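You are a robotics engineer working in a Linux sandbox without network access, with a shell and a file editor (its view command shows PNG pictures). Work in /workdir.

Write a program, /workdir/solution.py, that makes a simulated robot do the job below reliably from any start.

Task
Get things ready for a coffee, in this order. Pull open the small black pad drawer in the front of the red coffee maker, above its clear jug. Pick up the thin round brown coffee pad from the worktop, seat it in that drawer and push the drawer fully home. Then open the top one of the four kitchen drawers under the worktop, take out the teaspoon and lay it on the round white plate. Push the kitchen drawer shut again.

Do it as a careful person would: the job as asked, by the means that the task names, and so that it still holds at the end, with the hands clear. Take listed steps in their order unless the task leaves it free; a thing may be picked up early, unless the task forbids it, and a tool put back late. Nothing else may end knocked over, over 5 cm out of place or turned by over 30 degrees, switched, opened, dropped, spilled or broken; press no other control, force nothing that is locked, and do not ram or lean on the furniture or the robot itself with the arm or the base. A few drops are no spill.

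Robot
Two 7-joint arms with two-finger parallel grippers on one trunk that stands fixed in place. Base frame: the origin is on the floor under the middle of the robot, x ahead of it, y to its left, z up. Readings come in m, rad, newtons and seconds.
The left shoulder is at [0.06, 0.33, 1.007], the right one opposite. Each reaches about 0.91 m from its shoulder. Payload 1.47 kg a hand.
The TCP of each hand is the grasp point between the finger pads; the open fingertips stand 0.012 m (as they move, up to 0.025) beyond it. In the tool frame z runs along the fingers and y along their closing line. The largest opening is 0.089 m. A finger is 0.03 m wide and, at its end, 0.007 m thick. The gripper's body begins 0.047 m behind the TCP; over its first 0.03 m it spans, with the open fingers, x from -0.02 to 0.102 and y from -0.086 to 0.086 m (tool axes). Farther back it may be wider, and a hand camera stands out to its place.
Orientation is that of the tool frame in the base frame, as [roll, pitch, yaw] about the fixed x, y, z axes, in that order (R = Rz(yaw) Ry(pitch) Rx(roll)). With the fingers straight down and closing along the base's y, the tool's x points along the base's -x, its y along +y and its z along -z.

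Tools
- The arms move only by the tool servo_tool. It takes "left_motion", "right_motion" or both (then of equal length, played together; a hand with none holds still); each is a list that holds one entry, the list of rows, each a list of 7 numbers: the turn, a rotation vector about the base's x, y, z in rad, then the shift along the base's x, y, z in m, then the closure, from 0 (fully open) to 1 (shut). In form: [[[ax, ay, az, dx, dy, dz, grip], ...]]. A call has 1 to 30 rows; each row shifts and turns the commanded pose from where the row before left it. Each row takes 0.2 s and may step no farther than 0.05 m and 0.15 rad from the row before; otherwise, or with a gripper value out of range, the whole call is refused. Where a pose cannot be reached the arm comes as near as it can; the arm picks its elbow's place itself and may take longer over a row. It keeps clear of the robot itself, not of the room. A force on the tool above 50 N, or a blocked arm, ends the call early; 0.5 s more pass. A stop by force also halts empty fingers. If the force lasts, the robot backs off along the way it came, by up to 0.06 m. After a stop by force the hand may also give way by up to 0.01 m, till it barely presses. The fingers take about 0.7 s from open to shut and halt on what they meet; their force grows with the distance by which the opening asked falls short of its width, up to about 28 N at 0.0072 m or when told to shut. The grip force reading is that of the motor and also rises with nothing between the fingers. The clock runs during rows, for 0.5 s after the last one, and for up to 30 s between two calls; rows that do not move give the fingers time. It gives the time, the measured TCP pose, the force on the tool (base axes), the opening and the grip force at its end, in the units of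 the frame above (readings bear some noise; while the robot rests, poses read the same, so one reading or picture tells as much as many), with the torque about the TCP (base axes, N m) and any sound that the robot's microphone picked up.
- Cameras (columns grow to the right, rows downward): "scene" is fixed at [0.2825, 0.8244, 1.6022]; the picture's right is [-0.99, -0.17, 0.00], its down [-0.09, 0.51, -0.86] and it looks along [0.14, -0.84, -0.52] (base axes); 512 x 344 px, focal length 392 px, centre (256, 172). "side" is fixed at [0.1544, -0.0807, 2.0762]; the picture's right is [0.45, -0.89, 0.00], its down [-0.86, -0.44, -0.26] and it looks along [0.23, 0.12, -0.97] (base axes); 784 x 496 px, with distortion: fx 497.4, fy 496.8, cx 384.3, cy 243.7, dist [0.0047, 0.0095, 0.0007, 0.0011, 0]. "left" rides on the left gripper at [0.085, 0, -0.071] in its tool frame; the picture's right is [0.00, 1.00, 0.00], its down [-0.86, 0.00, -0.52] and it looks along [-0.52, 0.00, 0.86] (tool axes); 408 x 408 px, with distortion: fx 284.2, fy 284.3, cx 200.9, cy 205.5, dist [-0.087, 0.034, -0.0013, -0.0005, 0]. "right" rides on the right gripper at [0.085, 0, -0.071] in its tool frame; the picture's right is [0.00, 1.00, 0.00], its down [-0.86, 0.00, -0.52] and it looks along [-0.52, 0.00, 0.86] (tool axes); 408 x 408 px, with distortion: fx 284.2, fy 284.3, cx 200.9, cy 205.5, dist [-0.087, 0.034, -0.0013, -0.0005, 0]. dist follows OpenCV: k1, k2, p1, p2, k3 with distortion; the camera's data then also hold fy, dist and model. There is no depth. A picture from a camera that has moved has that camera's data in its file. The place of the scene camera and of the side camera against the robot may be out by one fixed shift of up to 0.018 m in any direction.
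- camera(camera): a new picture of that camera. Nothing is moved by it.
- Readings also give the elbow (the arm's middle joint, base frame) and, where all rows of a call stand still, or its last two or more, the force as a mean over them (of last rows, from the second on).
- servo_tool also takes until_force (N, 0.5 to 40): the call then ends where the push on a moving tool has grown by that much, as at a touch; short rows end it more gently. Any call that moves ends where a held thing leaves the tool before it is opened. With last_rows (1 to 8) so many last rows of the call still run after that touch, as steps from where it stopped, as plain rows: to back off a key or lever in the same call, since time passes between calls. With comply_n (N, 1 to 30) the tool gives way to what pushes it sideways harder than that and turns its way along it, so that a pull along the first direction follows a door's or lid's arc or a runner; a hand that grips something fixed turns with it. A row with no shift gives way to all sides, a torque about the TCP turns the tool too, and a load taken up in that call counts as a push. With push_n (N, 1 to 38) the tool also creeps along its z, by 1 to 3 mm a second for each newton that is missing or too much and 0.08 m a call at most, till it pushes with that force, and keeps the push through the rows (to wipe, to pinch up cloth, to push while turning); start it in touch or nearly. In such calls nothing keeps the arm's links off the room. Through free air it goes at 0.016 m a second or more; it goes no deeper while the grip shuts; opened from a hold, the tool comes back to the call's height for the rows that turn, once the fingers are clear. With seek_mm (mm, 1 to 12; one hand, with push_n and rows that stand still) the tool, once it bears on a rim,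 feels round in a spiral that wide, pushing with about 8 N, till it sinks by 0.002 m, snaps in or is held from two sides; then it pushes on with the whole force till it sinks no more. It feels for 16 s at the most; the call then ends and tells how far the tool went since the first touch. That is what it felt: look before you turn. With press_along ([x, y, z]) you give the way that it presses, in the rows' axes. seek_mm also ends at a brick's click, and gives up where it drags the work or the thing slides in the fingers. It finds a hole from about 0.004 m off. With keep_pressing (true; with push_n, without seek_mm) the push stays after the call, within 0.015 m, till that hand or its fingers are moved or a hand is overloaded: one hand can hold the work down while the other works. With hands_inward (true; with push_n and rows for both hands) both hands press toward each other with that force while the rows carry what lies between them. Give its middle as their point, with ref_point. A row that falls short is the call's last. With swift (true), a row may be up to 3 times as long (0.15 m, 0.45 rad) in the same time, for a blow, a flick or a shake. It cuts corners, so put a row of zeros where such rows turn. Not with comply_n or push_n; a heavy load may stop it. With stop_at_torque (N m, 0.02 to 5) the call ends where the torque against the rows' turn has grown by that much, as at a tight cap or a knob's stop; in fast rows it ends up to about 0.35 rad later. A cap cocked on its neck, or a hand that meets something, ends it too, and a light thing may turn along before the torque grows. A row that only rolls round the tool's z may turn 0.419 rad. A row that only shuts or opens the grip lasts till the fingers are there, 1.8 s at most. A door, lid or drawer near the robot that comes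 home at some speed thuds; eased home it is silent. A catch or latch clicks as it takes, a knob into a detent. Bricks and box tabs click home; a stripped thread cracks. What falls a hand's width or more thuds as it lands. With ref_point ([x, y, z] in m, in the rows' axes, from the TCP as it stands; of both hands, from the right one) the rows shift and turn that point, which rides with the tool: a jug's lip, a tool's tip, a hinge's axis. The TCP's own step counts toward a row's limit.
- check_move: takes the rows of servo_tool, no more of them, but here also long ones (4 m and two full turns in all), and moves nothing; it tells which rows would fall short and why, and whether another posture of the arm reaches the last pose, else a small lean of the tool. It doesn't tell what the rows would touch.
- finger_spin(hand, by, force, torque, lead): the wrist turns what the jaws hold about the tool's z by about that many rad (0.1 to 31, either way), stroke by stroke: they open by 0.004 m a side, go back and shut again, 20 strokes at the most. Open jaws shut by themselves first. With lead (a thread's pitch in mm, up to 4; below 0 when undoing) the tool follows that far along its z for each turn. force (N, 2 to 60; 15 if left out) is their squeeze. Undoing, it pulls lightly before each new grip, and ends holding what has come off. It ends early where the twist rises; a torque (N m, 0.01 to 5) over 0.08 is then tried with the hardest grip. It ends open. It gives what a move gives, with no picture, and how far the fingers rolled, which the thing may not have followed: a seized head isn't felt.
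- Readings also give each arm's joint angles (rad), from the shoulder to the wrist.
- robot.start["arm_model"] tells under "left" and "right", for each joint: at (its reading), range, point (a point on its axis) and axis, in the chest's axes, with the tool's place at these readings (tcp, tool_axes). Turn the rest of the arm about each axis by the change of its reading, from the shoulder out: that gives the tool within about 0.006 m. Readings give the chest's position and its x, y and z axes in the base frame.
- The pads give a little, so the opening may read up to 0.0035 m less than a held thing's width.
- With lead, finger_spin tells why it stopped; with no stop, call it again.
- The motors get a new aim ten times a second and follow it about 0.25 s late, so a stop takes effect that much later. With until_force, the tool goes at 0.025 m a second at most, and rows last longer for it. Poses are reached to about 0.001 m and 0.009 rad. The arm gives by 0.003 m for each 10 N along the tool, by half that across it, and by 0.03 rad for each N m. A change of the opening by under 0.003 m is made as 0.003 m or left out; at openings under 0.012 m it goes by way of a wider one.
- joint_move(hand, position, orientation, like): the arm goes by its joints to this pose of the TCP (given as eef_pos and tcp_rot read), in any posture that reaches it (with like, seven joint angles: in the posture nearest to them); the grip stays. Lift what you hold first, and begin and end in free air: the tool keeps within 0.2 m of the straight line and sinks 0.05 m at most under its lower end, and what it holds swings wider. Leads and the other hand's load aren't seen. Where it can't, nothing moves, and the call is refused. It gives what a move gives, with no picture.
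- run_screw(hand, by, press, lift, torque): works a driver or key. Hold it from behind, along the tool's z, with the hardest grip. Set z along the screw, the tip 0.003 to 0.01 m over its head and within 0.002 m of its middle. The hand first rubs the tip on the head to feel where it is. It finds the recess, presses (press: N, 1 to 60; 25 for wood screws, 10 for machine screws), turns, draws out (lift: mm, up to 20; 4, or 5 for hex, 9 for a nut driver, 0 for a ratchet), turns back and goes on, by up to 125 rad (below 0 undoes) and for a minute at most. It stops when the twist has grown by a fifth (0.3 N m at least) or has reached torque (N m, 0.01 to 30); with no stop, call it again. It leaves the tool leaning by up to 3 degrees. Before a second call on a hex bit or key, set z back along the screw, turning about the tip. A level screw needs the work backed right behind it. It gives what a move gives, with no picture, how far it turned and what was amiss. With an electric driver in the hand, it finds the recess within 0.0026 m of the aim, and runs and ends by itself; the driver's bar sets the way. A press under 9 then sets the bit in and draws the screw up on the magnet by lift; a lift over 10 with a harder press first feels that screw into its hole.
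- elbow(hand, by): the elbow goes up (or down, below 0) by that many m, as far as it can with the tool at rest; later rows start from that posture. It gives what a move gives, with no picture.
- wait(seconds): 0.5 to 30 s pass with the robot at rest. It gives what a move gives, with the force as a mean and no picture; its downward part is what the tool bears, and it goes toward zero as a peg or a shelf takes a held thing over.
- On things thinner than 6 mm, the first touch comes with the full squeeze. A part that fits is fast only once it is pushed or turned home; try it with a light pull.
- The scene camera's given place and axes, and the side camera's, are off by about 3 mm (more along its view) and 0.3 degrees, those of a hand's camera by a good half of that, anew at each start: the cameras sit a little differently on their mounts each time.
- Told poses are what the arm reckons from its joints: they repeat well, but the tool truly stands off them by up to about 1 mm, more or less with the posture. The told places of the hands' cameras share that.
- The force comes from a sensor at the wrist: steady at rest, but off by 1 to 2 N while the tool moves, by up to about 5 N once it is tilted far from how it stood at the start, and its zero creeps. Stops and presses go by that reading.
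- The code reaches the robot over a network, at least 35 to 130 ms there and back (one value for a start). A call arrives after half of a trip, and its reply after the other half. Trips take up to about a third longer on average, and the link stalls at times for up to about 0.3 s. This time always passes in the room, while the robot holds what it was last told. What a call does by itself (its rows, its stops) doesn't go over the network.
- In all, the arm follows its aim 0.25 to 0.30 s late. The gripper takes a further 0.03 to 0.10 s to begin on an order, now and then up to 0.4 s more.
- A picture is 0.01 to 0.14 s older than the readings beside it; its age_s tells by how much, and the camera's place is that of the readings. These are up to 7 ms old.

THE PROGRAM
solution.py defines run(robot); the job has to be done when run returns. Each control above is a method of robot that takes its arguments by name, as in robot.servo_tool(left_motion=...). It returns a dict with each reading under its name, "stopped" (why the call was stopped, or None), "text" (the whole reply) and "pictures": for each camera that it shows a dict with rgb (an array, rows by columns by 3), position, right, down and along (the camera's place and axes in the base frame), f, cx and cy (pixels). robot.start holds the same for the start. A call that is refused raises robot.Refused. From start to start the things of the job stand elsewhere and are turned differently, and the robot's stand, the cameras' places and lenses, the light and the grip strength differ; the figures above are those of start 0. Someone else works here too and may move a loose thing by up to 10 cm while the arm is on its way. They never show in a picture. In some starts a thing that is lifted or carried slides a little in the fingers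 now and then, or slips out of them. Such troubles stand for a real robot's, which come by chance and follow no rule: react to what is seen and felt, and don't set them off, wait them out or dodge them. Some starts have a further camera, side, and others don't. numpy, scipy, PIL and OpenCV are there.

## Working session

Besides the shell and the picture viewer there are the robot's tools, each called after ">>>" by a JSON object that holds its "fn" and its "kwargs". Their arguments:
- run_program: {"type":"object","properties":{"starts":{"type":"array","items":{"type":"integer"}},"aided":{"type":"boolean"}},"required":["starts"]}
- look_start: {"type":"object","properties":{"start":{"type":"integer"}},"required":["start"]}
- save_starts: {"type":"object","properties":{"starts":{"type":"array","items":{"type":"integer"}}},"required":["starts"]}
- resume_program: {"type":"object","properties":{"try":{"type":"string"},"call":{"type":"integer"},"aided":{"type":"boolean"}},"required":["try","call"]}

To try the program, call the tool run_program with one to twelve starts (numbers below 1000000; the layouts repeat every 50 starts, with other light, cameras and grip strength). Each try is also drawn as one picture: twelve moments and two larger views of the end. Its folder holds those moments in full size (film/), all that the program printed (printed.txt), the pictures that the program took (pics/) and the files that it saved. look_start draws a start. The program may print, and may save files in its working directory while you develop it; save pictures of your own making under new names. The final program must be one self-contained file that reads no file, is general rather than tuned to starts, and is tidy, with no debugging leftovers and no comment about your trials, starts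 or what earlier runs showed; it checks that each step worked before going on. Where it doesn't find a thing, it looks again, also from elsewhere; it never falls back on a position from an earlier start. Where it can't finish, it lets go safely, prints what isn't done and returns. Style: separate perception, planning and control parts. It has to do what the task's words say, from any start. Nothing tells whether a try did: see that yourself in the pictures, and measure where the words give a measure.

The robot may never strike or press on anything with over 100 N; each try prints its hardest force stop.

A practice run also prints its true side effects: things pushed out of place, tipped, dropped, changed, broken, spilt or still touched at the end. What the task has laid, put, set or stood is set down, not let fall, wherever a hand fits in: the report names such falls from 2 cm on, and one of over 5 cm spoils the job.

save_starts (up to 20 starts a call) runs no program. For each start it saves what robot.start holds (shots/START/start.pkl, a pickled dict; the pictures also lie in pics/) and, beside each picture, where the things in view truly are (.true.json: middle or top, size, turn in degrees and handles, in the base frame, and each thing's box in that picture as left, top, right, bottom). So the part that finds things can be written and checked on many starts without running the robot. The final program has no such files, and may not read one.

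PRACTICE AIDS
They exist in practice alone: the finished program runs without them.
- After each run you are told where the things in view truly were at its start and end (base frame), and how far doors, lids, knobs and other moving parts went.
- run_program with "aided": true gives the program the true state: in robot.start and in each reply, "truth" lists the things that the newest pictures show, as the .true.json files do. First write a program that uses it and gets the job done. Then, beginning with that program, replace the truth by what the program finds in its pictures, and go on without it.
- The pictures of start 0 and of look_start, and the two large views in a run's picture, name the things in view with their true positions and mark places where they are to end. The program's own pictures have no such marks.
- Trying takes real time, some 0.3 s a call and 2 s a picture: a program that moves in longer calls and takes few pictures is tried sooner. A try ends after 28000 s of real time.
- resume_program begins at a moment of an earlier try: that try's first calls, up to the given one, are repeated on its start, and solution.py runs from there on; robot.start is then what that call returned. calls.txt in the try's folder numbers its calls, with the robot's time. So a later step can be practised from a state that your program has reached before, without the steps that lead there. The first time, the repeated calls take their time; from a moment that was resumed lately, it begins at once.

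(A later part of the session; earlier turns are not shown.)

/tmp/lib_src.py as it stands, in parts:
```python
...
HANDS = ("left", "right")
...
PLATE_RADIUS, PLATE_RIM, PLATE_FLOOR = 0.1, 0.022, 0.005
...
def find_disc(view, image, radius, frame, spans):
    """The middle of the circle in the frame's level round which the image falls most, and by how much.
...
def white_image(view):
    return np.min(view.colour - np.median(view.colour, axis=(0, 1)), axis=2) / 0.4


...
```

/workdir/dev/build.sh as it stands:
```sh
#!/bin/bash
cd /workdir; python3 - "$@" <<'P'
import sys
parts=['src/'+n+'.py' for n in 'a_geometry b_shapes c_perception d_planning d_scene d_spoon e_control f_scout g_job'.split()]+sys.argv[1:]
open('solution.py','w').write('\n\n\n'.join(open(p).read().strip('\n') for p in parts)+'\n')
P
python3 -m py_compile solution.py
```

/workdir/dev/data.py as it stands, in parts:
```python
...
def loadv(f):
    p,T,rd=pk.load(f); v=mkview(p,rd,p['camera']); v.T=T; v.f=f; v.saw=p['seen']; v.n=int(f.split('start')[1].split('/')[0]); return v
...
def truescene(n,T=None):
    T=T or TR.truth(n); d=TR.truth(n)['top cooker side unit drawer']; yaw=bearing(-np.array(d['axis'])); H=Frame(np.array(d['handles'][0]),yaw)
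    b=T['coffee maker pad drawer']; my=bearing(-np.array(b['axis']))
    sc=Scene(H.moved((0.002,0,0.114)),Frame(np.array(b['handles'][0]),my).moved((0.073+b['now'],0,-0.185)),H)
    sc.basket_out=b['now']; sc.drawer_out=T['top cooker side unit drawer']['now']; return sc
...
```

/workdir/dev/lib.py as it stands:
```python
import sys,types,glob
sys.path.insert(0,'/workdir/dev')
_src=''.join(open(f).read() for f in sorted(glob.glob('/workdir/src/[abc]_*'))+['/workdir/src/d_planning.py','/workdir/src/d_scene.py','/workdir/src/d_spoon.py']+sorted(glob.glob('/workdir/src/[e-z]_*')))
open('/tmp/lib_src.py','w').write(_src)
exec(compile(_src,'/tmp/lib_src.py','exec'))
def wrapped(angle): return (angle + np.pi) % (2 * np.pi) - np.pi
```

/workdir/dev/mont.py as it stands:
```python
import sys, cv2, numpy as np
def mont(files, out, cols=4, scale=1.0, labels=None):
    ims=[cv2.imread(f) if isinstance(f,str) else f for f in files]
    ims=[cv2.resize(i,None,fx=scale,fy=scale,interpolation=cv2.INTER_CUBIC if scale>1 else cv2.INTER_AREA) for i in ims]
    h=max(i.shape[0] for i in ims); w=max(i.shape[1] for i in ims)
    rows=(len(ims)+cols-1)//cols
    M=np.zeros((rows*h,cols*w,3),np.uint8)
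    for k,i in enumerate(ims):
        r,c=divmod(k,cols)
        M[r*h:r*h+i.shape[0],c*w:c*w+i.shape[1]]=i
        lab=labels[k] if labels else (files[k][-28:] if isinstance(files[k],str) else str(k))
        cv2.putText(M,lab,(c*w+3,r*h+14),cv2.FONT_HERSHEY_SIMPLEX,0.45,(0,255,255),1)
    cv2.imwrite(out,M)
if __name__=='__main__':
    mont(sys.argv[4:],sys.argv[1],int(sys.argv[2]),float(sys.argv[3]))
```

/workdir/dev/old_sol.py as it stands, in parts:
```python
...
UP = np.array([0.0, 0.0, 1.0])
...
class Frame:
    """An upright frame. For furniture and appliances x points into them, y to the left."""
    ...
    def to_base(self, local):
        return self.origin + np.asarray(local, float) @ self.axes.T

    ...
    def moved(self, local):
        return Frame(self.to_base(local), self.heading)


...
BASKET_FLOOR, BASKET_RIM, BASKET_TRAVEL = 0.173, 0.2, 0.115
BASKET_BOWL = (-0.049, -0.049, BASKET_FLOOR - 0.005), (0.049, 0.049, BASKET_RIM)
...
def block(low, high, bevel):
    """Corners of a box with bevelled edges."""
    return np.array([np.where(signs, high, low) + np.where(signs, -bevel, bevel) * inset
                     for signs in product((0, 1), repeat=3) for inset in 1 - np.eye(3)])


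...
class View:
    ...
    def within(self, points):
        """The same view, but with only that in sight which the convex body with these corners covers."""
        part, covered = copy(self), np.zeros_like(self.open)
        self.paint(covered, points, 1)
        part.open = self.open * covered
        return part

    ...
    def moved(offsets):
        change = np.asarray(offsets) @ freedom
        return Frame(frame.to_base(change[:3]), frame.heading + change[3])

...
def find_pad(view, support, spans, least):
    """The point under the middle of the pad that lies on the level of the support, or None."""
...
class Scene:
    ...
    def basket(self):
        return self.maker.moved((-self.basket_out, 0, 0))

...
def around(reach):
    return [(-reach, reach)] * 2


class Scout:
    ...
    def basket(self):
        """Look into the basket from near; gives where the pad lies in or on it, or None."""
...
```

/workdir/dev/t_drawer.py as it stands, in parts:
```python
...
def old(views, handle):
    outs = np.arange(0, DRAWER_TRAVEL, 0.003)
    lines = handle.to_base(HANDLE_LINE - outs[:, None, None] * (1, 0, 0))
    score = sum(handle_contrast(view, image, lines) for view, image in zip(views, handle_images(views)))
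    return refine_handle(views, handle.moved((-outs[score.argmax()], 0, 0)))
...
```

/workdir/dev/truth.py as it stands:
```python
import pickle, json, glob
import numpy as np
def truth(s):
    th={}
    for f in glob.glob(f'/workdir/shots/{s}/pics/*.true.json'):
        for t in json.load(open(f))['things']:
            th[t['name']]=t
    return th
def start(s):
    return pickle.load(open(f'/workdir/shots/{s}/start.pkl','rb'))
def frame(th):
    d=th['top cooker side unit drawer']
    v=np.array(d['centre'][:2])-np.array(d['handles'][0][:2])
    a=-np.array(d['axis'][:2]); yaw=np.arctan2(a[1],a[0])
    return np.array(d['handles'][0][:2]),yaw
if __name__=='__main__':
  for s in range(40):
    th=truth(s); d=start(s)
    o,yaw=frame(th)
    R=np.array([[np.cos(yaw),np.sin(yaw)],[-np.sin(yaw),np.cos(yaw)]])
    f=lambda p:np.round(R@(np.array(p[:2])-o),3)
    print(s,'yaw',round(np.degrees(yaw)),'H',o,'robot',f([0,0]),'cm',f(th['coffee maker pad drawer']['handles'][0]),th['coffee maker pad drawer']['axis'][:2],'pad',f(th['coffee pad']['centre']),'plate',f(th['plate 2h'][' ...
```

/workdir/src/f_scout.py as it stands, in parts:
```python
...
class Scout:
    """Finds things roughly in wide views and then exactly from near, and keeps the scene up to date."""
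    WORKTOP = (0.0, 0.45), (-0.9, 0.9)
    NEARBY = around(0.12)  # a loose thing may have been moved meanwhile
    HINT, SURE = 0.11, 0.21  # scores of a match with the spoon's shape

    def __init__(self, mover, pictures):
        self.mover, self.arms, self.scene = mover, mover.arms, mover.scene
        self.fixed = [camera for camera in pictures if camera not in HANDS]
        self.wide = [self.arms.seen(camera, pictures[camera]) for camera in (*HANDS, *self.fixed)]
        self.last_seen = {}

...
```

```bash
cd /workdir && cat > dev/t_eq.py <<'E'
from data import *
import importlib.util
spec=importlib.util.spec_from_file_location('old','/workdir/dev/old_sol.py'); old=importlib.util.module_from_spec(spec); spec.loader.exec_module(old)
E1=[];E2=[]
for f in sorted(glob.glob('/workdir/runs/0[4-6]*/*_basket.pkl')):
    try: v=loadv(f); sc=truescene(v.n%50,v.T)
    except Exception as e: continue
    b=sc.basket(); inside=v.within(b.to_base(block(*BASKET_BOWL,0.0)))
    a=old.find_pad(inside,b.moved(BASKET_FLOOR*UP),around(0.03),0.25); c=find_pad(inside,b.moved(BASKET_FLOOR*UP),around(0.06),0.25)
    if a is not None and c is not None:
        t=np.array(v.T['coffee pad']['centre']); E1.append(np.abs(a-t)[:2].max()); E2.append(np.abs(c-t)[:2].max())
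for e in (E1,E2): print(len(e),np.round(1000*np.percentile(e,[50,80,90,95,99]),1))
n=0
for tag,fn,name,key,least in (('pad','find_pad','coffee pad','centre',0.45),('padahead','find_pad','coffee pad','centre',0.4),('plate','find_plate','plate 2h','top',0.5)):
  for f in sorted(glob.glob(f'/workdir/runs/0[4-6]*/*_{tag}.pkl')):
    try: v=loadv(f); sc=truescene(v.n%50,v.T); t=np.array(v.T[name][key])
    except Exception as e: continue
    w=Frame(np.append(t[:2],sc.kitchen.origin[2]),sc.kitchen.heading)
    a=getattr(old,fn)(v,w,around(0.12),least); c=globals()[fn](v,w,around(0.12),least); n+=1
    if (a is None)!=(c is None) or (a is not None and np.linalg.norm(a-c)>0.002): print(f,a if a is None else np.round(1000*(a-t)),c if c is None else np.round(1000*(c-t)))
print(n)
E
cd dev && time python3 t_eq.py; grep -h -B3 -A12 platebelow ../runs/032_start57/log.txt | cut -c1-170 | head -40
```

```text
93 [ 2.   3.5  4.2  5.6 23.3]
93 [ 2.1  3.6  4.2  5.6 23.2]
542
     set_width r t 307.0 p [311, 232, 784] F [-0.3, -0.4, 0.4] w 0.0076 
     ascend r t 315.9 p [311, 232, 976] F [-0.4, -0.2, -0.1] w 0.0076 
     carry_spoon r t 320.3 p [603, -100, 974] F [-0.6, 0.4, 0.1] w 0.0071 
   view 21_platebelow.pkl right
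  PLATEBELOW err [-13, 119, 0] 21
     feel r t 325.3 p [603, -100, 936] F [-0.4, -0.5, 0.6] w 0.0071 FELT
     set_width r t 326.5 p [603, -100, 936] F [-0.2, -0.5, 0.0] w 0.026 
     set_width r t 330.2 p [567, -104, 1117] F [-0.4, -0.4, -0.1] w 0.0888 
   view 22_plate.pkl right
  PLATE err [0, 1, 0] None
CHECK False
STEP lay the teaspoon on the plate 3 t 331.0
   view 23_plate.pkl right
  PLATE err [-2, 1, 0] None
   view 24_spoonnear.pkl right
  SPOON err ([92, -15, -7], 155) spoon [80, -296, 121] yaw -16 tilt 3 out 400
real	0m41.658s
user	0m39.709s
sys	0m1.373s
```

```bash
cd /workdir && cat > dev/t_x.py <<'E'
from data import *
for f in sorted(glob.glob('/workdir/runs/032_start57/*.pkl')):
    v=loadv(f); print(f[-24:],v.rd['t'],v.T.get('plate 2h',{}).get('top'),'plate 2h' in v.saw, v.T.get('coffee pad',{}).get('centre'), v.T.get('teaspoon',{}).get('centre'))
E
cd dev; python3 t_x.py; cut -c1-150 ../runs/032_start57/log.txt | sed -n '/STEP lay/,/21_platebelow/p'
```

```text
2_start57/01_worktop.pkl 0.8 [0.615, -0.104, 0.915] True [0.687, 0.125, 0.915] None
2_start57/02_worktop.pkl 1.9 [0.615, -0.104, 0.915] True [0.687, 0.125, 0.915] None
2_start57/03_worktop.pkl 2.8 [0.615, -0.104, 0.915] True [0.687, 0.125, 0.915] None
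2_start57/04_worktop.pkl 3.8 [0.615, -0.104, 0.915] True [0.687, 0.125, 0.915] None
032_start57/05_maker.pkl 16.2 [0.615, -0.104, 0.915] True [0.687, 0.125, 0.915] None
032_start57/06_maker.pkl 24.7 [0.615, -0.104, 0.915] True [0.687, 0.125, 0.915] None
32_start57/07_basket.pkl 44.3 [0.615, -0.104, 0.915] True [0.687, 0.125, 0.915] None
s/032_start57/08_pad.pkl 48.5 [0.615, -0.104, 0.915] True [0.687, 0.125, 0.915] None
_start57/09_padahead.pkl 67.4 [0.615, -0.104, 0.915] True [0.687, 0.125, 0.915] None
32_start57/10_basket.pkl 91.2 [0.615, -0.104, 0.915] True [0.712, 0.006, 1.089] None
032_start57/11_maker.pkl 116.9 [0.615, -0.104, 0.915] True [0.824, 0.006, 1.089] None
032_start57/12_maker.pkl 119.5 [0.615, -0.104, 0.915] True [0.824, 0.006, 1.089] None
art57/13_handleviews.pkl 129.9 [0.615, -0.104, 0.915] True [0.824, 0.006, 1.089] None
art57/14_handleviews.pkl 142.6 [0.615, -0.104, 0.915] True [0.824, 0.006, 1.089] None
032_start57/15_plate.pkl 193.7 [0.615, -0.104, 0.915] True [0.824, 0.006, 1.089] None
t57/16_spoonindrawer.pkl 198.4 [0.615, -0.104, 0.915] True [0.824, 0.006, 1.089] [0.349, 0.268, 0.767]
t57/17_spoonindrawer.pkl 209.0 [0.615, -0.104, 0.915] True [0.824, 0.006, 1.089] [0.349, 0.268, 0.767]
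start57/18_spoonnear.pkl 214.7 [0.615, -0.104, 0.915] True [0.824, 0.006, 1.089] [0.349, 0.268, 0.767]
032_start57/19_plate.pkl 271.9 [0.615, -0.104, 0.915] True [0.824, 0.006, 1.089] [0.32, 0.239, 0.767]
start57/20_spoonnear.pkl 275.8 [0.615, -0.104, 0.915] True [0.824, 0.006, 1.089] [0.32, 0.239, 0.767]
tart57/21_platebelow.pkl 320.3 [0.627, -0.223, 0.915] True [0.824, 0.006, 1.089] [0.607, -0.102, 0.948]
032_start57/22_plate.pkl 331.0 [0.627, -0.224, 0.915] True [0.824, 0.006, 1.089] [0.608, -0.102, 0.917]
032_start57/23_plate.pkl 336.3 [0.627, -0.224, 0.915] True [0.824, 0.006, 1.089] [0.608, -0.102, 0.917]
start57/24_spoonnear.pkl 339.9 [0.627, -0.224, 0.915] True [0.824, 0.006, 1.089] [0.608, -0.102, 0.917]
032_start57/25_plate.pkl 364.4 [0.631, -0.22, 0.915] True [0.824, 0.006, 1.089] [0.608, -0.102, 0.917]
032_start57/26_plate.pkl 367.4 [0.631, -0.22, 0.915] True [0.824, 0.006, 1.089] [0.608, -0.102, 0.917]
start57/27_spoonnear.pkl 372.6 [0.631, -0.22, 0.915] True [0.824, 0.006, 1.089] [0.608, -0.102, 0.917]
t57/28_spoonindrawer.pkl 378.5 [0.631, -0.22, 0.915] True [0.824, 0.006, 1.089] [0.608, -0.102, 0.917]
t57/29_spoonindrawer.pkl 387.4 [0.631, -0.22, 0.915] True [0.824, 0.006, 1.089] [0.608, -0.102, 0.917]
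t57/30_spoonindrawer.pkl 393.5 [0.631, -0.22, 0.915] True [0.824, 0.006, 1.089] [0.608, -0.102, 0.917]
t57/31_spoonindrawer.pkl 405.2 [0.631, -0.22, 0.915] True [0.824, 0.006, 1.089] [0.608, -0.102, 0.917]
032_start57/32_plate.pkl 442.6 [0.631, -0.22, 0.915] True [0.824, 0.006, 1.089] [0.608, -0.102, 0.917]
t57/33_spoonindrawer.pkl 448.3 [0.631, -0.22, 0.915] True [0.824, 0.006, 1.089] [0.608, -0.102, 0.917]
t57/34_spoonindrawer.pkl 457.7 [0.631, -0.22, 0.915] True [0.824, 0.006, 1.089] [0.608, -0.102, 0.917]
t57/35_spoonindrawer.pkl 463.9 [0.631, -0.22, 0.915] True [0.824, 0.006, 1.089] [0.608, -0.102, 0.917]
t57/36_spoonindrawer.pkl 475.0 [0.631, -0.22, 0.915] True [0.824, 0.006, 1.089] [0.608, -0.102, 0.917]
032_start57/37_plate.pkl 513.8 [0.631, -0.22, 0.915] True [0.824, 0.006, 1.089] [0.608, -0.102, 0.917]
t57/38_spoonindrawer.pkl 522.5 [0.631, -0.22, 0.915] True [0.824, 0.006, 1.089] [0.608, -0.102, 0.917]
t57/39_spoonindrawer.pkl 524.8 [0.631, -0.22, 0.915] True [0.824, 0.006, 1.089] [0.608, -0.102, 0.917]
start57/40_spoonnear.pkl 541.0 [0.631, -0.22, 0.915] True [0.824, 0.006, 1.089] [0.608, -0.102, 0.917]
t57/41_spoonindrawer.pkl 547.9 [0.631, -0.22, 0.915] True [0.824, 0.006, 1.089] [0.608, -0.102, 0.917]
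t57/42_spoonindrawer.pkl 550.4 [0.631, -0.22, 0.915] True [0.824, 0.006, 1.089] [0.608, -0.102, 0.917]
032_start57/43_plate.pkl 588.6 [0.631, -0.22, 0.915] True [0.824, 0.006, 1.089] [0.608, -0.102, 0.917]
t57/44_spoonindrawer.pkl 592.6 [0.631, -0.22, 0.915] True [0.824, 0.006, 1.089] [0.608, -0.102, 0.917]
t57/45_spoonindrawer.pkl 602.0 [0.631, -0.22, 0.915] True [0.824, 0.006, 1.089] [0.608, -0.102, 0.917]
t57/46_spoonindrawer.pkl 608.8 [0.631, -0.22, 0.915] True [0.824, 0.006, 1.089] [0.608, -0.102, 0.917]
t57/47_spoonindrawer.pkl 620.7 [0.631, -0.22, 0.915] True [0.824, 0.006, 1.089] [0.608, -0.102, 0.917]
032_start57/48_plate.pkl 657.7 [0.631, -0.22, 0.915] True [0.824, 0.006, 1.089] [0.608, -0.102, 0.917]
t57/49_spoonindrawer.pkl 667.9 [0.631, -0.22, 0.915] True [0.824, 0.006, 1.089] [0.608, -0.102, 0.917]
t57/50_spoonindrawer.pkl 672.5 [0.631, -0.22, 0.915] True [0.824, 0.006, 1.089] [0.608, -0.102, 0.917]
start57/51_spoonnear.pkl 678.5 [0.631, -0.22, 0.915] True [0.824, 0.006, 1.089] [0.608, -0.102, 0.917]
t57/52_spoonindrawer.pkl 691.7 [0.631, -0.22, 0.915] True [0.824, 0.006, 1.089] [0.608, -0.102, 0.917]
t57/53_spoonindrawer.pkl 695.6 [0.631, -0.22, 0.915] True [0.824, 0.006, 1.089] [0.608, -0.102, 0.917]
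032_start57/54_plate.pkl 732.3 [0.631, -0.22, 0.915] True [0.824, 0.006, 1.089] [0.608, -0.102, 0.917]
t57/55_spoonindrawer.pkl 737.9 [0.631, -0.22, 0.915] True [0.824, 0.006, 1.089] [0.608, -0.102, 0.917]
t57/56_spoonindrawer.pkl 747.4 [0.631, -0.22, 0.915] True [0.824, 0.006, 1.089] [0.608, -0.102, 0.917]
t57/57_spoonindrawer.pkl 765.2 [0.631, -0.22, 0.915] True [0.824, 0.006, 1.089] [0.608, -0.102, 0.917]
t57/58_spoonindrawer.pkl 771.2 [0.631, -0.22, 0.915] True [0.824, 0.006, 1.089] [0.608, -0.102, 0.917]
032_start57/59_plate.pkl 810.0 [0.631, -0.22, 0.915] True [0.824, 0.006, 1.089] [0.608, -0.102, 0.917]
t57/60_spoonindrawer.pkl 815.5 [0.631, -0.22, 0.915] True [0.824, 0.006, 1.089] [0.608, -0.102, 0.917]
t57/61_spoonindrawer.pkl 827.0 [0.631, -0.22, 0.915] True [0.824, 0.006, 1.089] [0.608, -0.102, 0.917]
t57/62_spoonindrawer.pkl 833.3 [0.631, -0.22, 0.915] True [0.824, 0.006, 1.089] [0.608, -0.102, 0.917]
t57/63_spoonindrawer.pkl 846.0 [0.631, -0.22, 0.915] True [0.824, 0.006, 1.089] [0.608, -0.102, 0.917]
032_start57/64_plate.pkl 886.0 [0.631, -0.22, 0.915] True [0.824, 0.006, 1.089] [0.608, -0.102, 0.917]
t57/65_spoonindrawer.pkl 893.7 [0.631, -0.22, 0.915] True [0.824, 0.006, 1.089] [0.608, -0.102, 0.917]
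t57/66_spoonindrawer.pkl 897.3 [0.631, -0.22, 0.915] True [0.824, 0.006, 1.089] [0.608, -0.102, 0.917]
start57/67_spoonnear.pkl 912.5 [0.631, -0.22, 0.915] True [0.824, 0.006, 1.089] [0.608, -0.102, 0.917]
t57/68_spoonindrawer.pkl 920.0 [0.631, -0.22, 0.915] True [0.824, 0.006, 1.089] [0.608, -0.102, 0.917]
t57/69_spoonindrawer.pkl 924.5 [0.631, -0.22, 0.915] True [0.824, 0.006, 1.089] [0.608, -0.102, 0.917]
032_start57/70_plate.pkl 967.7 [0.631, -0.22, 0.915] True [0.824, 0.006, 1.089] [0.608, -0.102, 0.917]
t57/71_spoonindrawer.pkl 977.7 [0.631, -0.22, 0.915] True [0.824, 0.006, 1.089] [0.608, -0.102, 0.917]
t57/72_spoonindrawer.pkl 980.2 [0.631, -0.22, 0.915] True [0.824, 0.006, 1.089] [0.608, -0.102, 0.917]
start57/73_spoonnear.pkl 997.4 [0.631, -0.22, 0.915] True [0.824, 0.006, 1.089] [0.608, -0.102, 0.917]
t57/74_spoonindrawer.pkl 1005.0 [0.631, -0.22, 0.915] True [0.824, 0.006, 1.089] [0.608, -0.102, 0.917]
t57/75_spoonindrawer.pkl 1009.7 [0.631, -0.22, 0.915] True [0.824, 0.006, 1.089] [0.608, -0.102, 0.917]
art57/76_handleviews.pkl 1098.6 [0.631, -0.22, 0.915] True [0.824, 0.006, 1.089] [0.608, -0.102, 0.917]
art57/77_handleviews.pkl 1104.7 [0.631, -0.22, 0.915] True [0.824, 0.006, 1.089] [0.608, -0.102, 0.917]
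STEP lay the teaspoon on the plate 1 t 189.0
     set_width r t 192.9 p [499, -102, 1089] F [0.2, 0.2, -0.2] w 0.0888 
   view 15_plate.pkl right
  PLATE err [1, 3, 0] None
   view 16_spoonindrawer.pkl right
   view 17_spoonindrawer.pkl left
   view 18_spoonnear.pkl left
  SPOON err ([1, 1, -8], -1) spoon [-178, 74, -29] yaw 47 tilt 0 out 400
     set_width r t 242.0 p [341, 261, 975] F [-0.4, -0.3, 0.4] w 0.0255 
  PLAN right Pinch [-0.012, 0.0, 0.0, 3.142, 0.0] 0.0 free 48 cpu 38
     descend r t 251.2 p [341, 260, 799] F [-0.3, -0.3, 0.4] w 0.0255 
     feel r t 253.6 p [341, 261, 784] F [-0.4, -0.3, 0.3] w 0.0255 FELT
     set_width r t 254.8 p [341, 261, 784] F [-0.6, -0.2, 0.3] w 0.0076 
     ascend r t 259.5 p [341, 261, 891] F [-0.4, -0.5, 0.4] w 0.0 stopped in row 22 (right hand): the held thing left the tool; the commanded pose is 
     set_width r t 260.5 p [341, 261, 891] F [-0.3, -0.3, 0.3] w 0.026 
     ascend r t 264.7 p [341, 261, 975] F [-0.3, -0.2, 0.0] w 0.026 
CHECK False
STEP lay the teaspoon on the plate 2 t 264.7
     set_width r t 271.2 p [569, -102, 1117] F [-0.2, -0.4, 0.5] w 0.0888 
   view 19_plate.pkl right
  PLATE err [-1, 0, 0] None
   view 20_spoonnear.pkl right
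  SPOON err ([1, 1, -8], 0) spoon [-207, 45, -29] yaw 44 tilt 0 out 400
     set_width r t 294.2 p [312, 232, 975] F [-0.1, -0.2, 0.2] w 0.0255 
  PLAN right Pinch [-0.012, 0.0, 0.0, 0.0, 0.0] 0.31 free 36 cpu 55
     descend r t 303.4 p [311, 231, 799] F [-0.2, -0.6, 0.3] w 0.0255 
     feel r t 305.8 p [311, 232, 784] F [-0.4, -0.3, 0.4] w 0.0255 FELT
     set_width r t 307.0 p [311, 232, 784] F [-0.3, -0.4, 0.4] w 0.0076 
     ascend r t 315.9 p [311, 232, 976] F [-0.4, -0.2, -0.1] w 0.0076 
     carry_spoon r t 320.3 p [603, -100, 974] F [-0.6, 0.4, 0.1] w 0.0071 
   view 21_platebelow.pkl right
STEP lay the teaspoon on the plate 3 t 331.0
   view 23_plate.pkl right
  PLATE err [-2, 1, 0] None
   view 24_spoonnear.pkl right
  SPOON err ([92, -15, -7], 155) spoon [80, -296, 121] yaw -16 tilt 3 out 400
     set_width r t 351.4 p [698, -146, 984] F [-0.5, 0.5, -0.1] w 0.0255 
  PLAN right Pinch [-0.012, -0.524, 0.0, 0.0, 0.0] 1.12 free 11 cpu 61
     descend r t 353.5 p [698, -147, 963] F [-0.7, 0.6, -0.2] w 0.0255 
     feel r t 355.0 p [699, -147, 959] F [-0.9, -0.1, 0.5] w 0.0255 FELT
     set_width r t 356.1 p [699, -146, 960] F [-0.7, 0.0, 2.5] w 0.0 
     set_width r t 357.1 p [700, -146, 959] F [-0.4, 0.6, 0.0] w 0.026 
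     ascend r t 358.9 p [698, -147, 984] F [-0.4, 0.2, 0.0] w 0.026 
     set_width r t 363.6 p [512, -223, 1089] F [0.2, 0.0, -0.1] w 0.0888 
   view 25_plate.pkl right
  PLATE err [1, 3, 0] None
CHECK False
STEP lay the teaspoon on the plate 4 t 364.4
   view 26_plate.pkl right
  PLATE err [1, 4, 0] None
   view 27_spoonnear.pkl right
  SPOON err None spoon [80, -296, 121] yaw -16 tilt 3 out 400
   view 28_spoonindrawer.pkl right
   view 29_spoonindrawer.pkl left
   view 30_spoonindrawer.pkl left
   view 31_spoonindrawer.pkl right
     set_width r t 415.6 p [178, 73, 954] F [-0.8, -0.6, -0.1] w 0.0449 
     slide r t 420.2 p [177, 74, 874] F [-0.3, -0.5, 0.1] w 0.0449 
     set_width r t 421.4 p [178, 74, 874] F [0.6, -1.1, -0.1] w 0.0179 
     clamp r t 422.2 p [177, 74, 874] F [-0.1, -0.9, 0.1] w 0.0179 
     slide r t 425.6 p [274, 74, 874] F [-0.2, 2.1, -0.1] w 0.0179 
     jog r t 431.2 p [273, 74, 873] F [-1.7, -2.1, -0.3] w 0.0179 
     jog r t 434.6 p [178, 74, 873] F [0.8, -5.7, -0.2] w 0.0179 
     set_width r t 436.0 p [178, 74, 874] F [-0.6, -0.7, -0.2] w 0.0449 
  JOG 100 out 400
CHECK False
STEP lay the teaspoon on the plate 5 t 437.2
     set_width r t 441.8 p [518, -216, 1089] F [0.0, -0.1, -0.2] w 0.0888 
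   view 32_plate.pkl right
  PLATE err [1, 4, 0] None
   view 33_spoonindrawer.pkl right
   view 34_spoonindrawer.pkl left
   view 35_spoonindrawer.pkl left
   view 36_spoonindrawer.pkl right
     set_width r t 483.8 p [178, 73, 954] F [-0.3, -0.9, -0.1] w 0.0449 
     slide r t 488.4 p [178, 73, 873] F [-0.6, -0.8, -0.2] w 0.0449 
     set_width r t 489.6 p [178, 73, 873] F [-0.7, -1.0, -0.3] w 0.0179 
     clamp r t 490.4 p [178, 73, 873] F [-0.5, -0.9, -0.3] w 0.0179 
     slide r t 493.8 p [274, 73, 873] F [-1.0, -0.2, 0.3] w 0.0179 
     jog r t 500.2 p [273, 72, 872] F [-1.7, -3.4, -0.2] w 0.0179 
     jog r t 503.6 p [178, 72, 872] F [0.4, -7.0, -0.7] w 0.0179 
     set_width r t 506.4 p [178, 72, 871] F [-0.1, -0.8, -0.1] w 0.0449 
  JOG 100 out 399
CHECK False
STEP lay the teaspoon on the plate 6 t 508.6
     set_width r t 513.0 p [518, -216, 1089] F [-0.1, -0.7, -0.4] w 0.0888 
   view 37_plate.pkl right
  PLATE err [1, 3, 0] None
   view 38_spoonindrawer.pkl left
   view 39_spoonindrawer.pkl left
   view 40_spoonnear.pkl right
  SPOON err None spoon [80, -296, 121] yaw -16 tilt 3 out 399
   view 41_spoonindrawer.pkl right
   view 42_spoonindrawer.pkl right
     set_width r t 560.9 p [179, 74, 954] F [-0.6, -0.7, -0.2] w 0.0453 
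     slide r t 565.5 p [178, 74, 874] F [-0.6, -0.6, -0.1] w 0.0453 
     set_width r t 566.4 p [178, 74, 874] F [-0.4, -0.4, -0.3] w 0.0179 
     clamp r t 567.2 p [178, 74, 874] F [-0.5, -0.7, 0.0] w 0.0179 
     slide r t 571.4 p [273, 74, 874] F [1.0, 0.3, -0.1] w 0.0179 
     jog r t 577.0 p [272, 73, 873] F [-2.1, -1.9, 0.1] w 0.0179 
     jog r t 580.4 p [179, 72, 873] F [0.7, -5.7, -0.1] w 0.0179 
     set_width r t 581.8 p [179, 72, 873] F [-0.7, -0.4, -0.1] w 0.0449 
  JOG 100 out 398
CHECK False
STEP lay the teaspoon on the plate 7 t 583.0
     set_width r t 587.8 p [519, -216, 1089] F [-0.1, -0.3, -0.4] w 0.0888 
   view 43_plate.pkl right
  PLATE err [1, 3, 0] None
   view 44_spoonindrawer.pkl right
   view 45_spoonindrawer.pkl left
   view 46_spoonindrawer.pkl left
   view 47_spoonindrawer.pkl right
     set_width r t 630.1 p [180, 72, 954] F [-0.7, -0.7, -0.2] w 0.0453 
     slide r t 634.7 p [179, 74, 873] F [-0.3, -0.7, -0.4] w 0.0449 
     set_width r t 635.9 p [179, 74, 873] F [-0.9, -0.4, 0.1] w 0.0179 
     clamp r t 636.7 p [179, 74, 873] F [-0.9, -0.8, 0.0] w 0.0179 
     slide r t 640.9 p [274, 73, 873] F [0.6, -2.8, -0.1] w 0.0179 
     jog r t 646.5 p [273, 73, 872] F [-1.9, -2.9, -0.1] w 0.0179 
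     jog r t 649.9 p [179, 73, 872] F [0.0, -3.9, -0.9] w 0.0179 
     set_width r t 652.2 p [180, 73, 872] F [-0.6, -0.2, -0.1] w 0.0449 
  JOG 100 out 398
CHECK False
STEP lay the teaspoon on the plate 8 t 653.4
     set_width r t 656.9 p [519, -216, 1089] F [-0.1, -0.3, -0.8] w 0.0888 
   view 48_plate.pkl right
  PLATE err [1, 4, 0] None
   view 49_spoonindrawer.pkl left
   view 50_spoonindrawer.pkl left
   view 51_spoonnear.pkl left
  SPOON err None spoon [80, -296, 121] yaw -16 tilt 3 out 398
   view 52_spoonindrawer.pkl right
   view 53_spoonindrawer.pkl right
     set_width r t 705.0 p [179, 73, 954] F [-0.7, -0.5, -0.4] w 0.0453 
     slide r t 709.6 p [180, 74, 874] F [-0.9, -0.4, -0.3] w 0.0449 
     set_width r t 710.8 p [180, 74, 874] F [-1.0, -0.7, -0.2] w 0.0179 
     clamp r t 711.6 p [180, 74, 874] F [-1.0, -0.5, -0.2] w 0.0179 
     slide r t 715.0 p [275, 74, 874] F [-1.4, 1.4, 0.4] w 0.0179 
     jog r t 720.5 p [274, 73, 873] F [-1.8, -1.6, -0.2] w 0.0179 
     jog r t 723.9 p [180, 73, 873] F [0.0, -4.7, -0.1] w 0.0179 
     set_width r t 725.5 p [180, 73, 873] F [-0.6, -0.4, -0.1] w 0.0449 
  JOG 100 out 397
CHECK False
STEP lay the teaspoon on the plate 9 t 726.7
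     set_width r t 731.5 p [519, -216, 1089] F [-0.4, -0.3, -0.6] w 0.0888 
   view 54_plate.pkl right
  PLATE err [1, 3, 0] None
   view 55_spoonindrawer.pkl right
   view 56_spoonindrawer.pkl left
   view 57_spoonindrawer.pkl right
   view 58_spoonindrawer.pkl right
     set_width r t 781.6 p [180, 73, 954] F [-0.8, -0.7, -0.2] w 0.0449 
     slide r t 786.2 p [180, 73, 873] F [-0.7, -0.6, -0.4] w 0.0449 
     set_width r t 787.4 p [180, 73, 873] F [-0.8, -0.3, -0.6] w 0.0179 
     clamp r t 788.2 p [180, 73, 873] F [-0.7, -0.5, -0.6] w 0.0179 
     slide r t 792.4 p [276, 74, 873] F [0.4, 0.2, -0.5] w 0.0179 
     jog r t 798.0 p [274, 72, 872] F [-2.7, -1.8, -0.6] w 0.0179 
     jog r t 801.4 p [181, 72, 872] F [0.0, -5.6, -1.4] w 0.0179 
     set_width r t 803.2 p [180, 72, 872] F [-1.2, -0.6, -0.7] w 0.0449 
  JOG 100 out 397
CHECK False
STEP lay the teaspoon on the plate 10 t 804.4
     set_width r t 809.2 p [518, -217, 1089] F [-0.6, -0.3, -0.7] w 0.0888 
   view 59_plate.pkl right
  PLATE err [1, 3, 0] None
   view 60_spoonindrawer.pkl right
   view 61_spoonindrawer.pkl left
   view 62_spoonindrawer.pkl left
   view 63_spoonindrawer.pkl right
     set_width r t 857.4 p [182, 73, 954] F [-0.8, -0.5, -0.4] w 0.0449 
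     slide r t 862.0 p [180, 73, 874] F [-0.8, -0.4, -0.5] w 0.0449 
     set_width r t 863.2 p [180, 73, 874] F [-1.0, 0.0, -0.5] w 0.0179 
     clamp r t 864.0 p [180, 73, 874] F [-0.8, -0.8, -0.3] w 0.0179 
     slide r t 867.4 p [276, 73, 874] F [-1.4, -0.5, -0.3] w 0.0179 
     jog r t 873.0 p [276, 72, 873] F [-1.5, -3.3, -0.7] w 0.0179 
     jog r t 876.4 p [181, 72, 873] F [0.6, -7.7, -0.5] w 0.0179 
     set_width r t 877.8 p [181, 72, 873] F [-0.7, -0.8, -0.6] w 0.0449 
  JOG 100 out 397
CHECK False
STEP lay the teaspoon on the plate 11 t 879.9
     set_width r t 885.2 p [519, -216, 1089] F [-0.2, -0.6, -0.9] w 0.0888 
   view 64_plate.pkl right
  PLATE err [1, 3, 0] None
   view 65_spoonindrawer.pkl left
   view 66_spoonindrawer.pkl left
   view 67_spoonnear.pkl right
  SPOON err None spoon [80, -296, 121] yaw -16 tilt 3 out 397
   view 68_spoonindrawer.pkl right
   view 69_spoonindrawer.pkl right
     set_width r t 934.0 p [181, 73, 954] F [-0.9, -0.7, -0.9] w 0.0449 
     slide r t 938.6 p [180, 73, 873] F [-0.9, -0.9, -0.4] w 0.0449 
     set_width r t 940.0 p [180, 73, 873] F [0.4, -0.2, -0.4] w 0.0179 
     clamp r t 940.7 p [180, 73, 873] F [-0.9, -1.1, -0.2] w 0.0179 
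     slide r t 944.9 p [274, 73, 873] F [0.4, 0.0, -0.3] w 0.0179 
     jog r t 951.3 p [275, 72, 872] F [-2.3, -3.8, -2.5] w 0.0179 
     jog r t 954.7 p [180, 72, 872] F [0.4, -6.4, -5.0] w 0.0179 
     set_width r t 957.3 p [180, 72, 871] F [-0.9, -0.9, -0.3] w 0.0449 
  JOG 100 out 397
CHECK False
STEP lay the teaspoon on the plate 12 t 959.3
     set_width r t 967.0 p [518, -217, 1089] F [-0.4, -0.5, -0.6] w 0.0888 
   view 70_plate.pkl right
  PLATE err [0, 3, 0] None
   view 71_spoonindrawer.pkl left
   view 72_spoonindrawer.pkl left
   view 73_spoonnear.pkl right
  SPOON err None spoon [80, -296, 121] yaw -16 tilt 3 out 397
   view 74_spoonindrawer.pkl right
   view 75_spoonindrawer.pkl right
     set_width r t 1019.2 p [180, 74, 954] F [-0.8, -1.0, -0.3] w 0.0449 
     slide r t 1023.8 p [179, 73, 873] F [-0.9, -1.0, -0.2] w 0.0449 
     set_width r t 1025.0 p [180, 72, 873] F [-2.2, -2.5, 0.1] w 0.0179 
     clamp r t 1025.8 p [180, 72, 873] F [-1.9, -3.0, -0.2] w 0.0179 
     slide r t 1029.1 p [275, 72, 873] F [-1.7, -1.9, -0.1] w 0.0179 
     jog r t 1034.7 p [275, 71, 872] F [-2.1, -3.7, -0.3] w 0.0179 
     jog r t 1038.1 p [181, 71, 873] F [0.4, -6.5, -0.6] w 0.0179 
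     set_width r t 1039.9 p [180, 71, 872] F [-0.9, -1.0, -0.3] w 0.0449 
  JOG 100 out 397
CHECK False
STEP push the kitchen drawer shut 1 t 1041.9
     slide r t 1048.1 p [180, 74, 874] F [-0.8, -0.7, -0.1] w 0.0449 
     set_width r t 1049.3 p [180, 74, 874] F [-0.3, -1.1, 1.2] w 0.0179 
     clamp r t 1050.1 p [180, 74, 874] F [-0.4, -1.0, -0.1] w 0.0179 
     slide r t 1058.4 p [433, 74, 874] F [-1.2, 1.4, -0.4] w 0.0179 
     set_width r t 1059.4 p [433, 74, 874] F [-1.0, -1.1, -0.4] w 0.0449 
     set_width r t 1069.8 p [316, 168, 814] F [0.2, -1.3, -1.1] w 0.0396 
     slide r t 1074.0 p [380, 192, 796] F [0.4, -1.3, -0.6] w 0.0396 
     set_width r t 1075.2 p [380, 192, 796] F [0.1, -1.9, -0.7] w 0.0113 
     clamp r t 1076.0 p [380, 192, 796] F [0.3, -1.9, -0.6] w 0.0113 
     slide_home r t 1082.0 p [522, 192, 796] F [14.0, 6.3, -1.6] w 0.0113 
     slide_home r t 1085.5 p [524, 192, 796] F [-5.2, -5.0, 0.6] w 0.0113  heard: click
     slide_home r t 1086.3 p [524, 192, 796] F [-4.8, -5.0, 0.4] w 0.0113 
     set_width r t 1088.0 p [524, 192, 796] F [0.0, -1.5, -0.9] w 0.0396 
     set_width r t 1097.8 p [422, 174, 968] F [-0.3, -1.6, -0.6] w 0.0888 
   view 76_handleviews.pkl right
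   view 77_handleviews.pkl right
  HANDLE err [0, 1, 0] 0.1 out -1 true 0 room 398
CHECK True
END ['lay the teaspoon on the plate'] cpu 172
```

```bash
cd /workdir && cat > dev/t_below2.py <<'E'
from data import *
fs=sorted(glob.glob('/workdir/runs/*/*platebelow.pkl'))
rng=np.random.default_rng(0); A=[];B=[];C=[]
for f in fs:
    v=loadv(f); T=v.T
    top=np.array(T['plate 2h']['top']); sc=truescene(v.n%50)
    w=Frame(np.append(top[:2],sc.kitchen.origin[2]),sc.kitchen.heading).moved((0,0,PLATE_RIM))
    im=white_image(v)
    m2,f2=find_disc(v,im,PLATE_RADIUS,w,around(0.025))
    m,fall=find_disc(v,im,PLATE_RADIUS,w,around(0.14))
    if np.linalg.norm((m-top)[:2])>0.03: print(f[14:],v.cam,np.round(1000*(m-top)[:2]),round(fall,2),round(f2,2))
    if v.cam not in HANDS or '1242/23' in f: continue
    A.append(f2)
    for k in range(4):
        a=rng.uniform(0,6.28); r=rng.uniform(0.06,0.12); p=w.moved((r*np.cos(a),r*np.sin(a),0))
        B.append(find_disc(v,im,PLATE_RADIUS,p,around(0.025))[1])
        m,fall=find_disc(v,im,PLATE_RADIUS,p,around(0.14))
        if np.linalg.norm((m-top)[:2])>0.03: C.append((f[14:],round(fall,2),round(f2,2)))
print('true',np.round(np.percentile(A,[0,1,5,10,50]),2)); print('moved',np.round(np.percentile(B,[50,90,95,99,100]),2)); print(len(B),C)
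E
cd dev && python3 t_below2.py
```

```text
040_start111/23_platebelow.pkl scene [126.  36.] 0.17 0.02
040_start111/24_platebelow.pkl side [33. 54.] 0.38 0.29
046_start47/19_platebelow.pkl right [ 78. -39.] 0.22 0.12
067_start1242/23_platebelow.pkl right [135. -78.] 0.23 0.0
true [0.12 0.34 0.41 0.44 0.58]
moved [0.15 0.23 0.25 0.32 0.42]
544 [('046_start47/19_platebelow.pkl', np.float32(0.22), np.float32(0.12)), ('046_start47/19_platebelow.pkl', np.float32(0.34), np.float32(0.12)), ('046_start47/19_platebelow.pkl', np.float32(0.22), np.float32(0.12)), ('046_start47/19_platebelow.pkl', np.float32(0.35), np.float32(0.12)), ('067_start1242/22_platebelow.pkl', np.float32(0.46), np.float32(0.42)), ('067_start1242/22_platebelow.pkl', np.float32(0.45), np.float32(0.42))]
```

```bash
cd /workdir && sed -i 's/NEARBY = around(0.12)/NEARBY = around(0.14)/' src/f_scout.py && dev/build.sh dev/hooks2.py && python3 -c "
import random; r=random.SystemRandom(); print([r.randrange(2000,900000) for _ in range(11)])"
```

```text
[191591, 879792, 184390, 324159, 308554, 190670, 517518, 827862, 747616, 24208, 461596]
```

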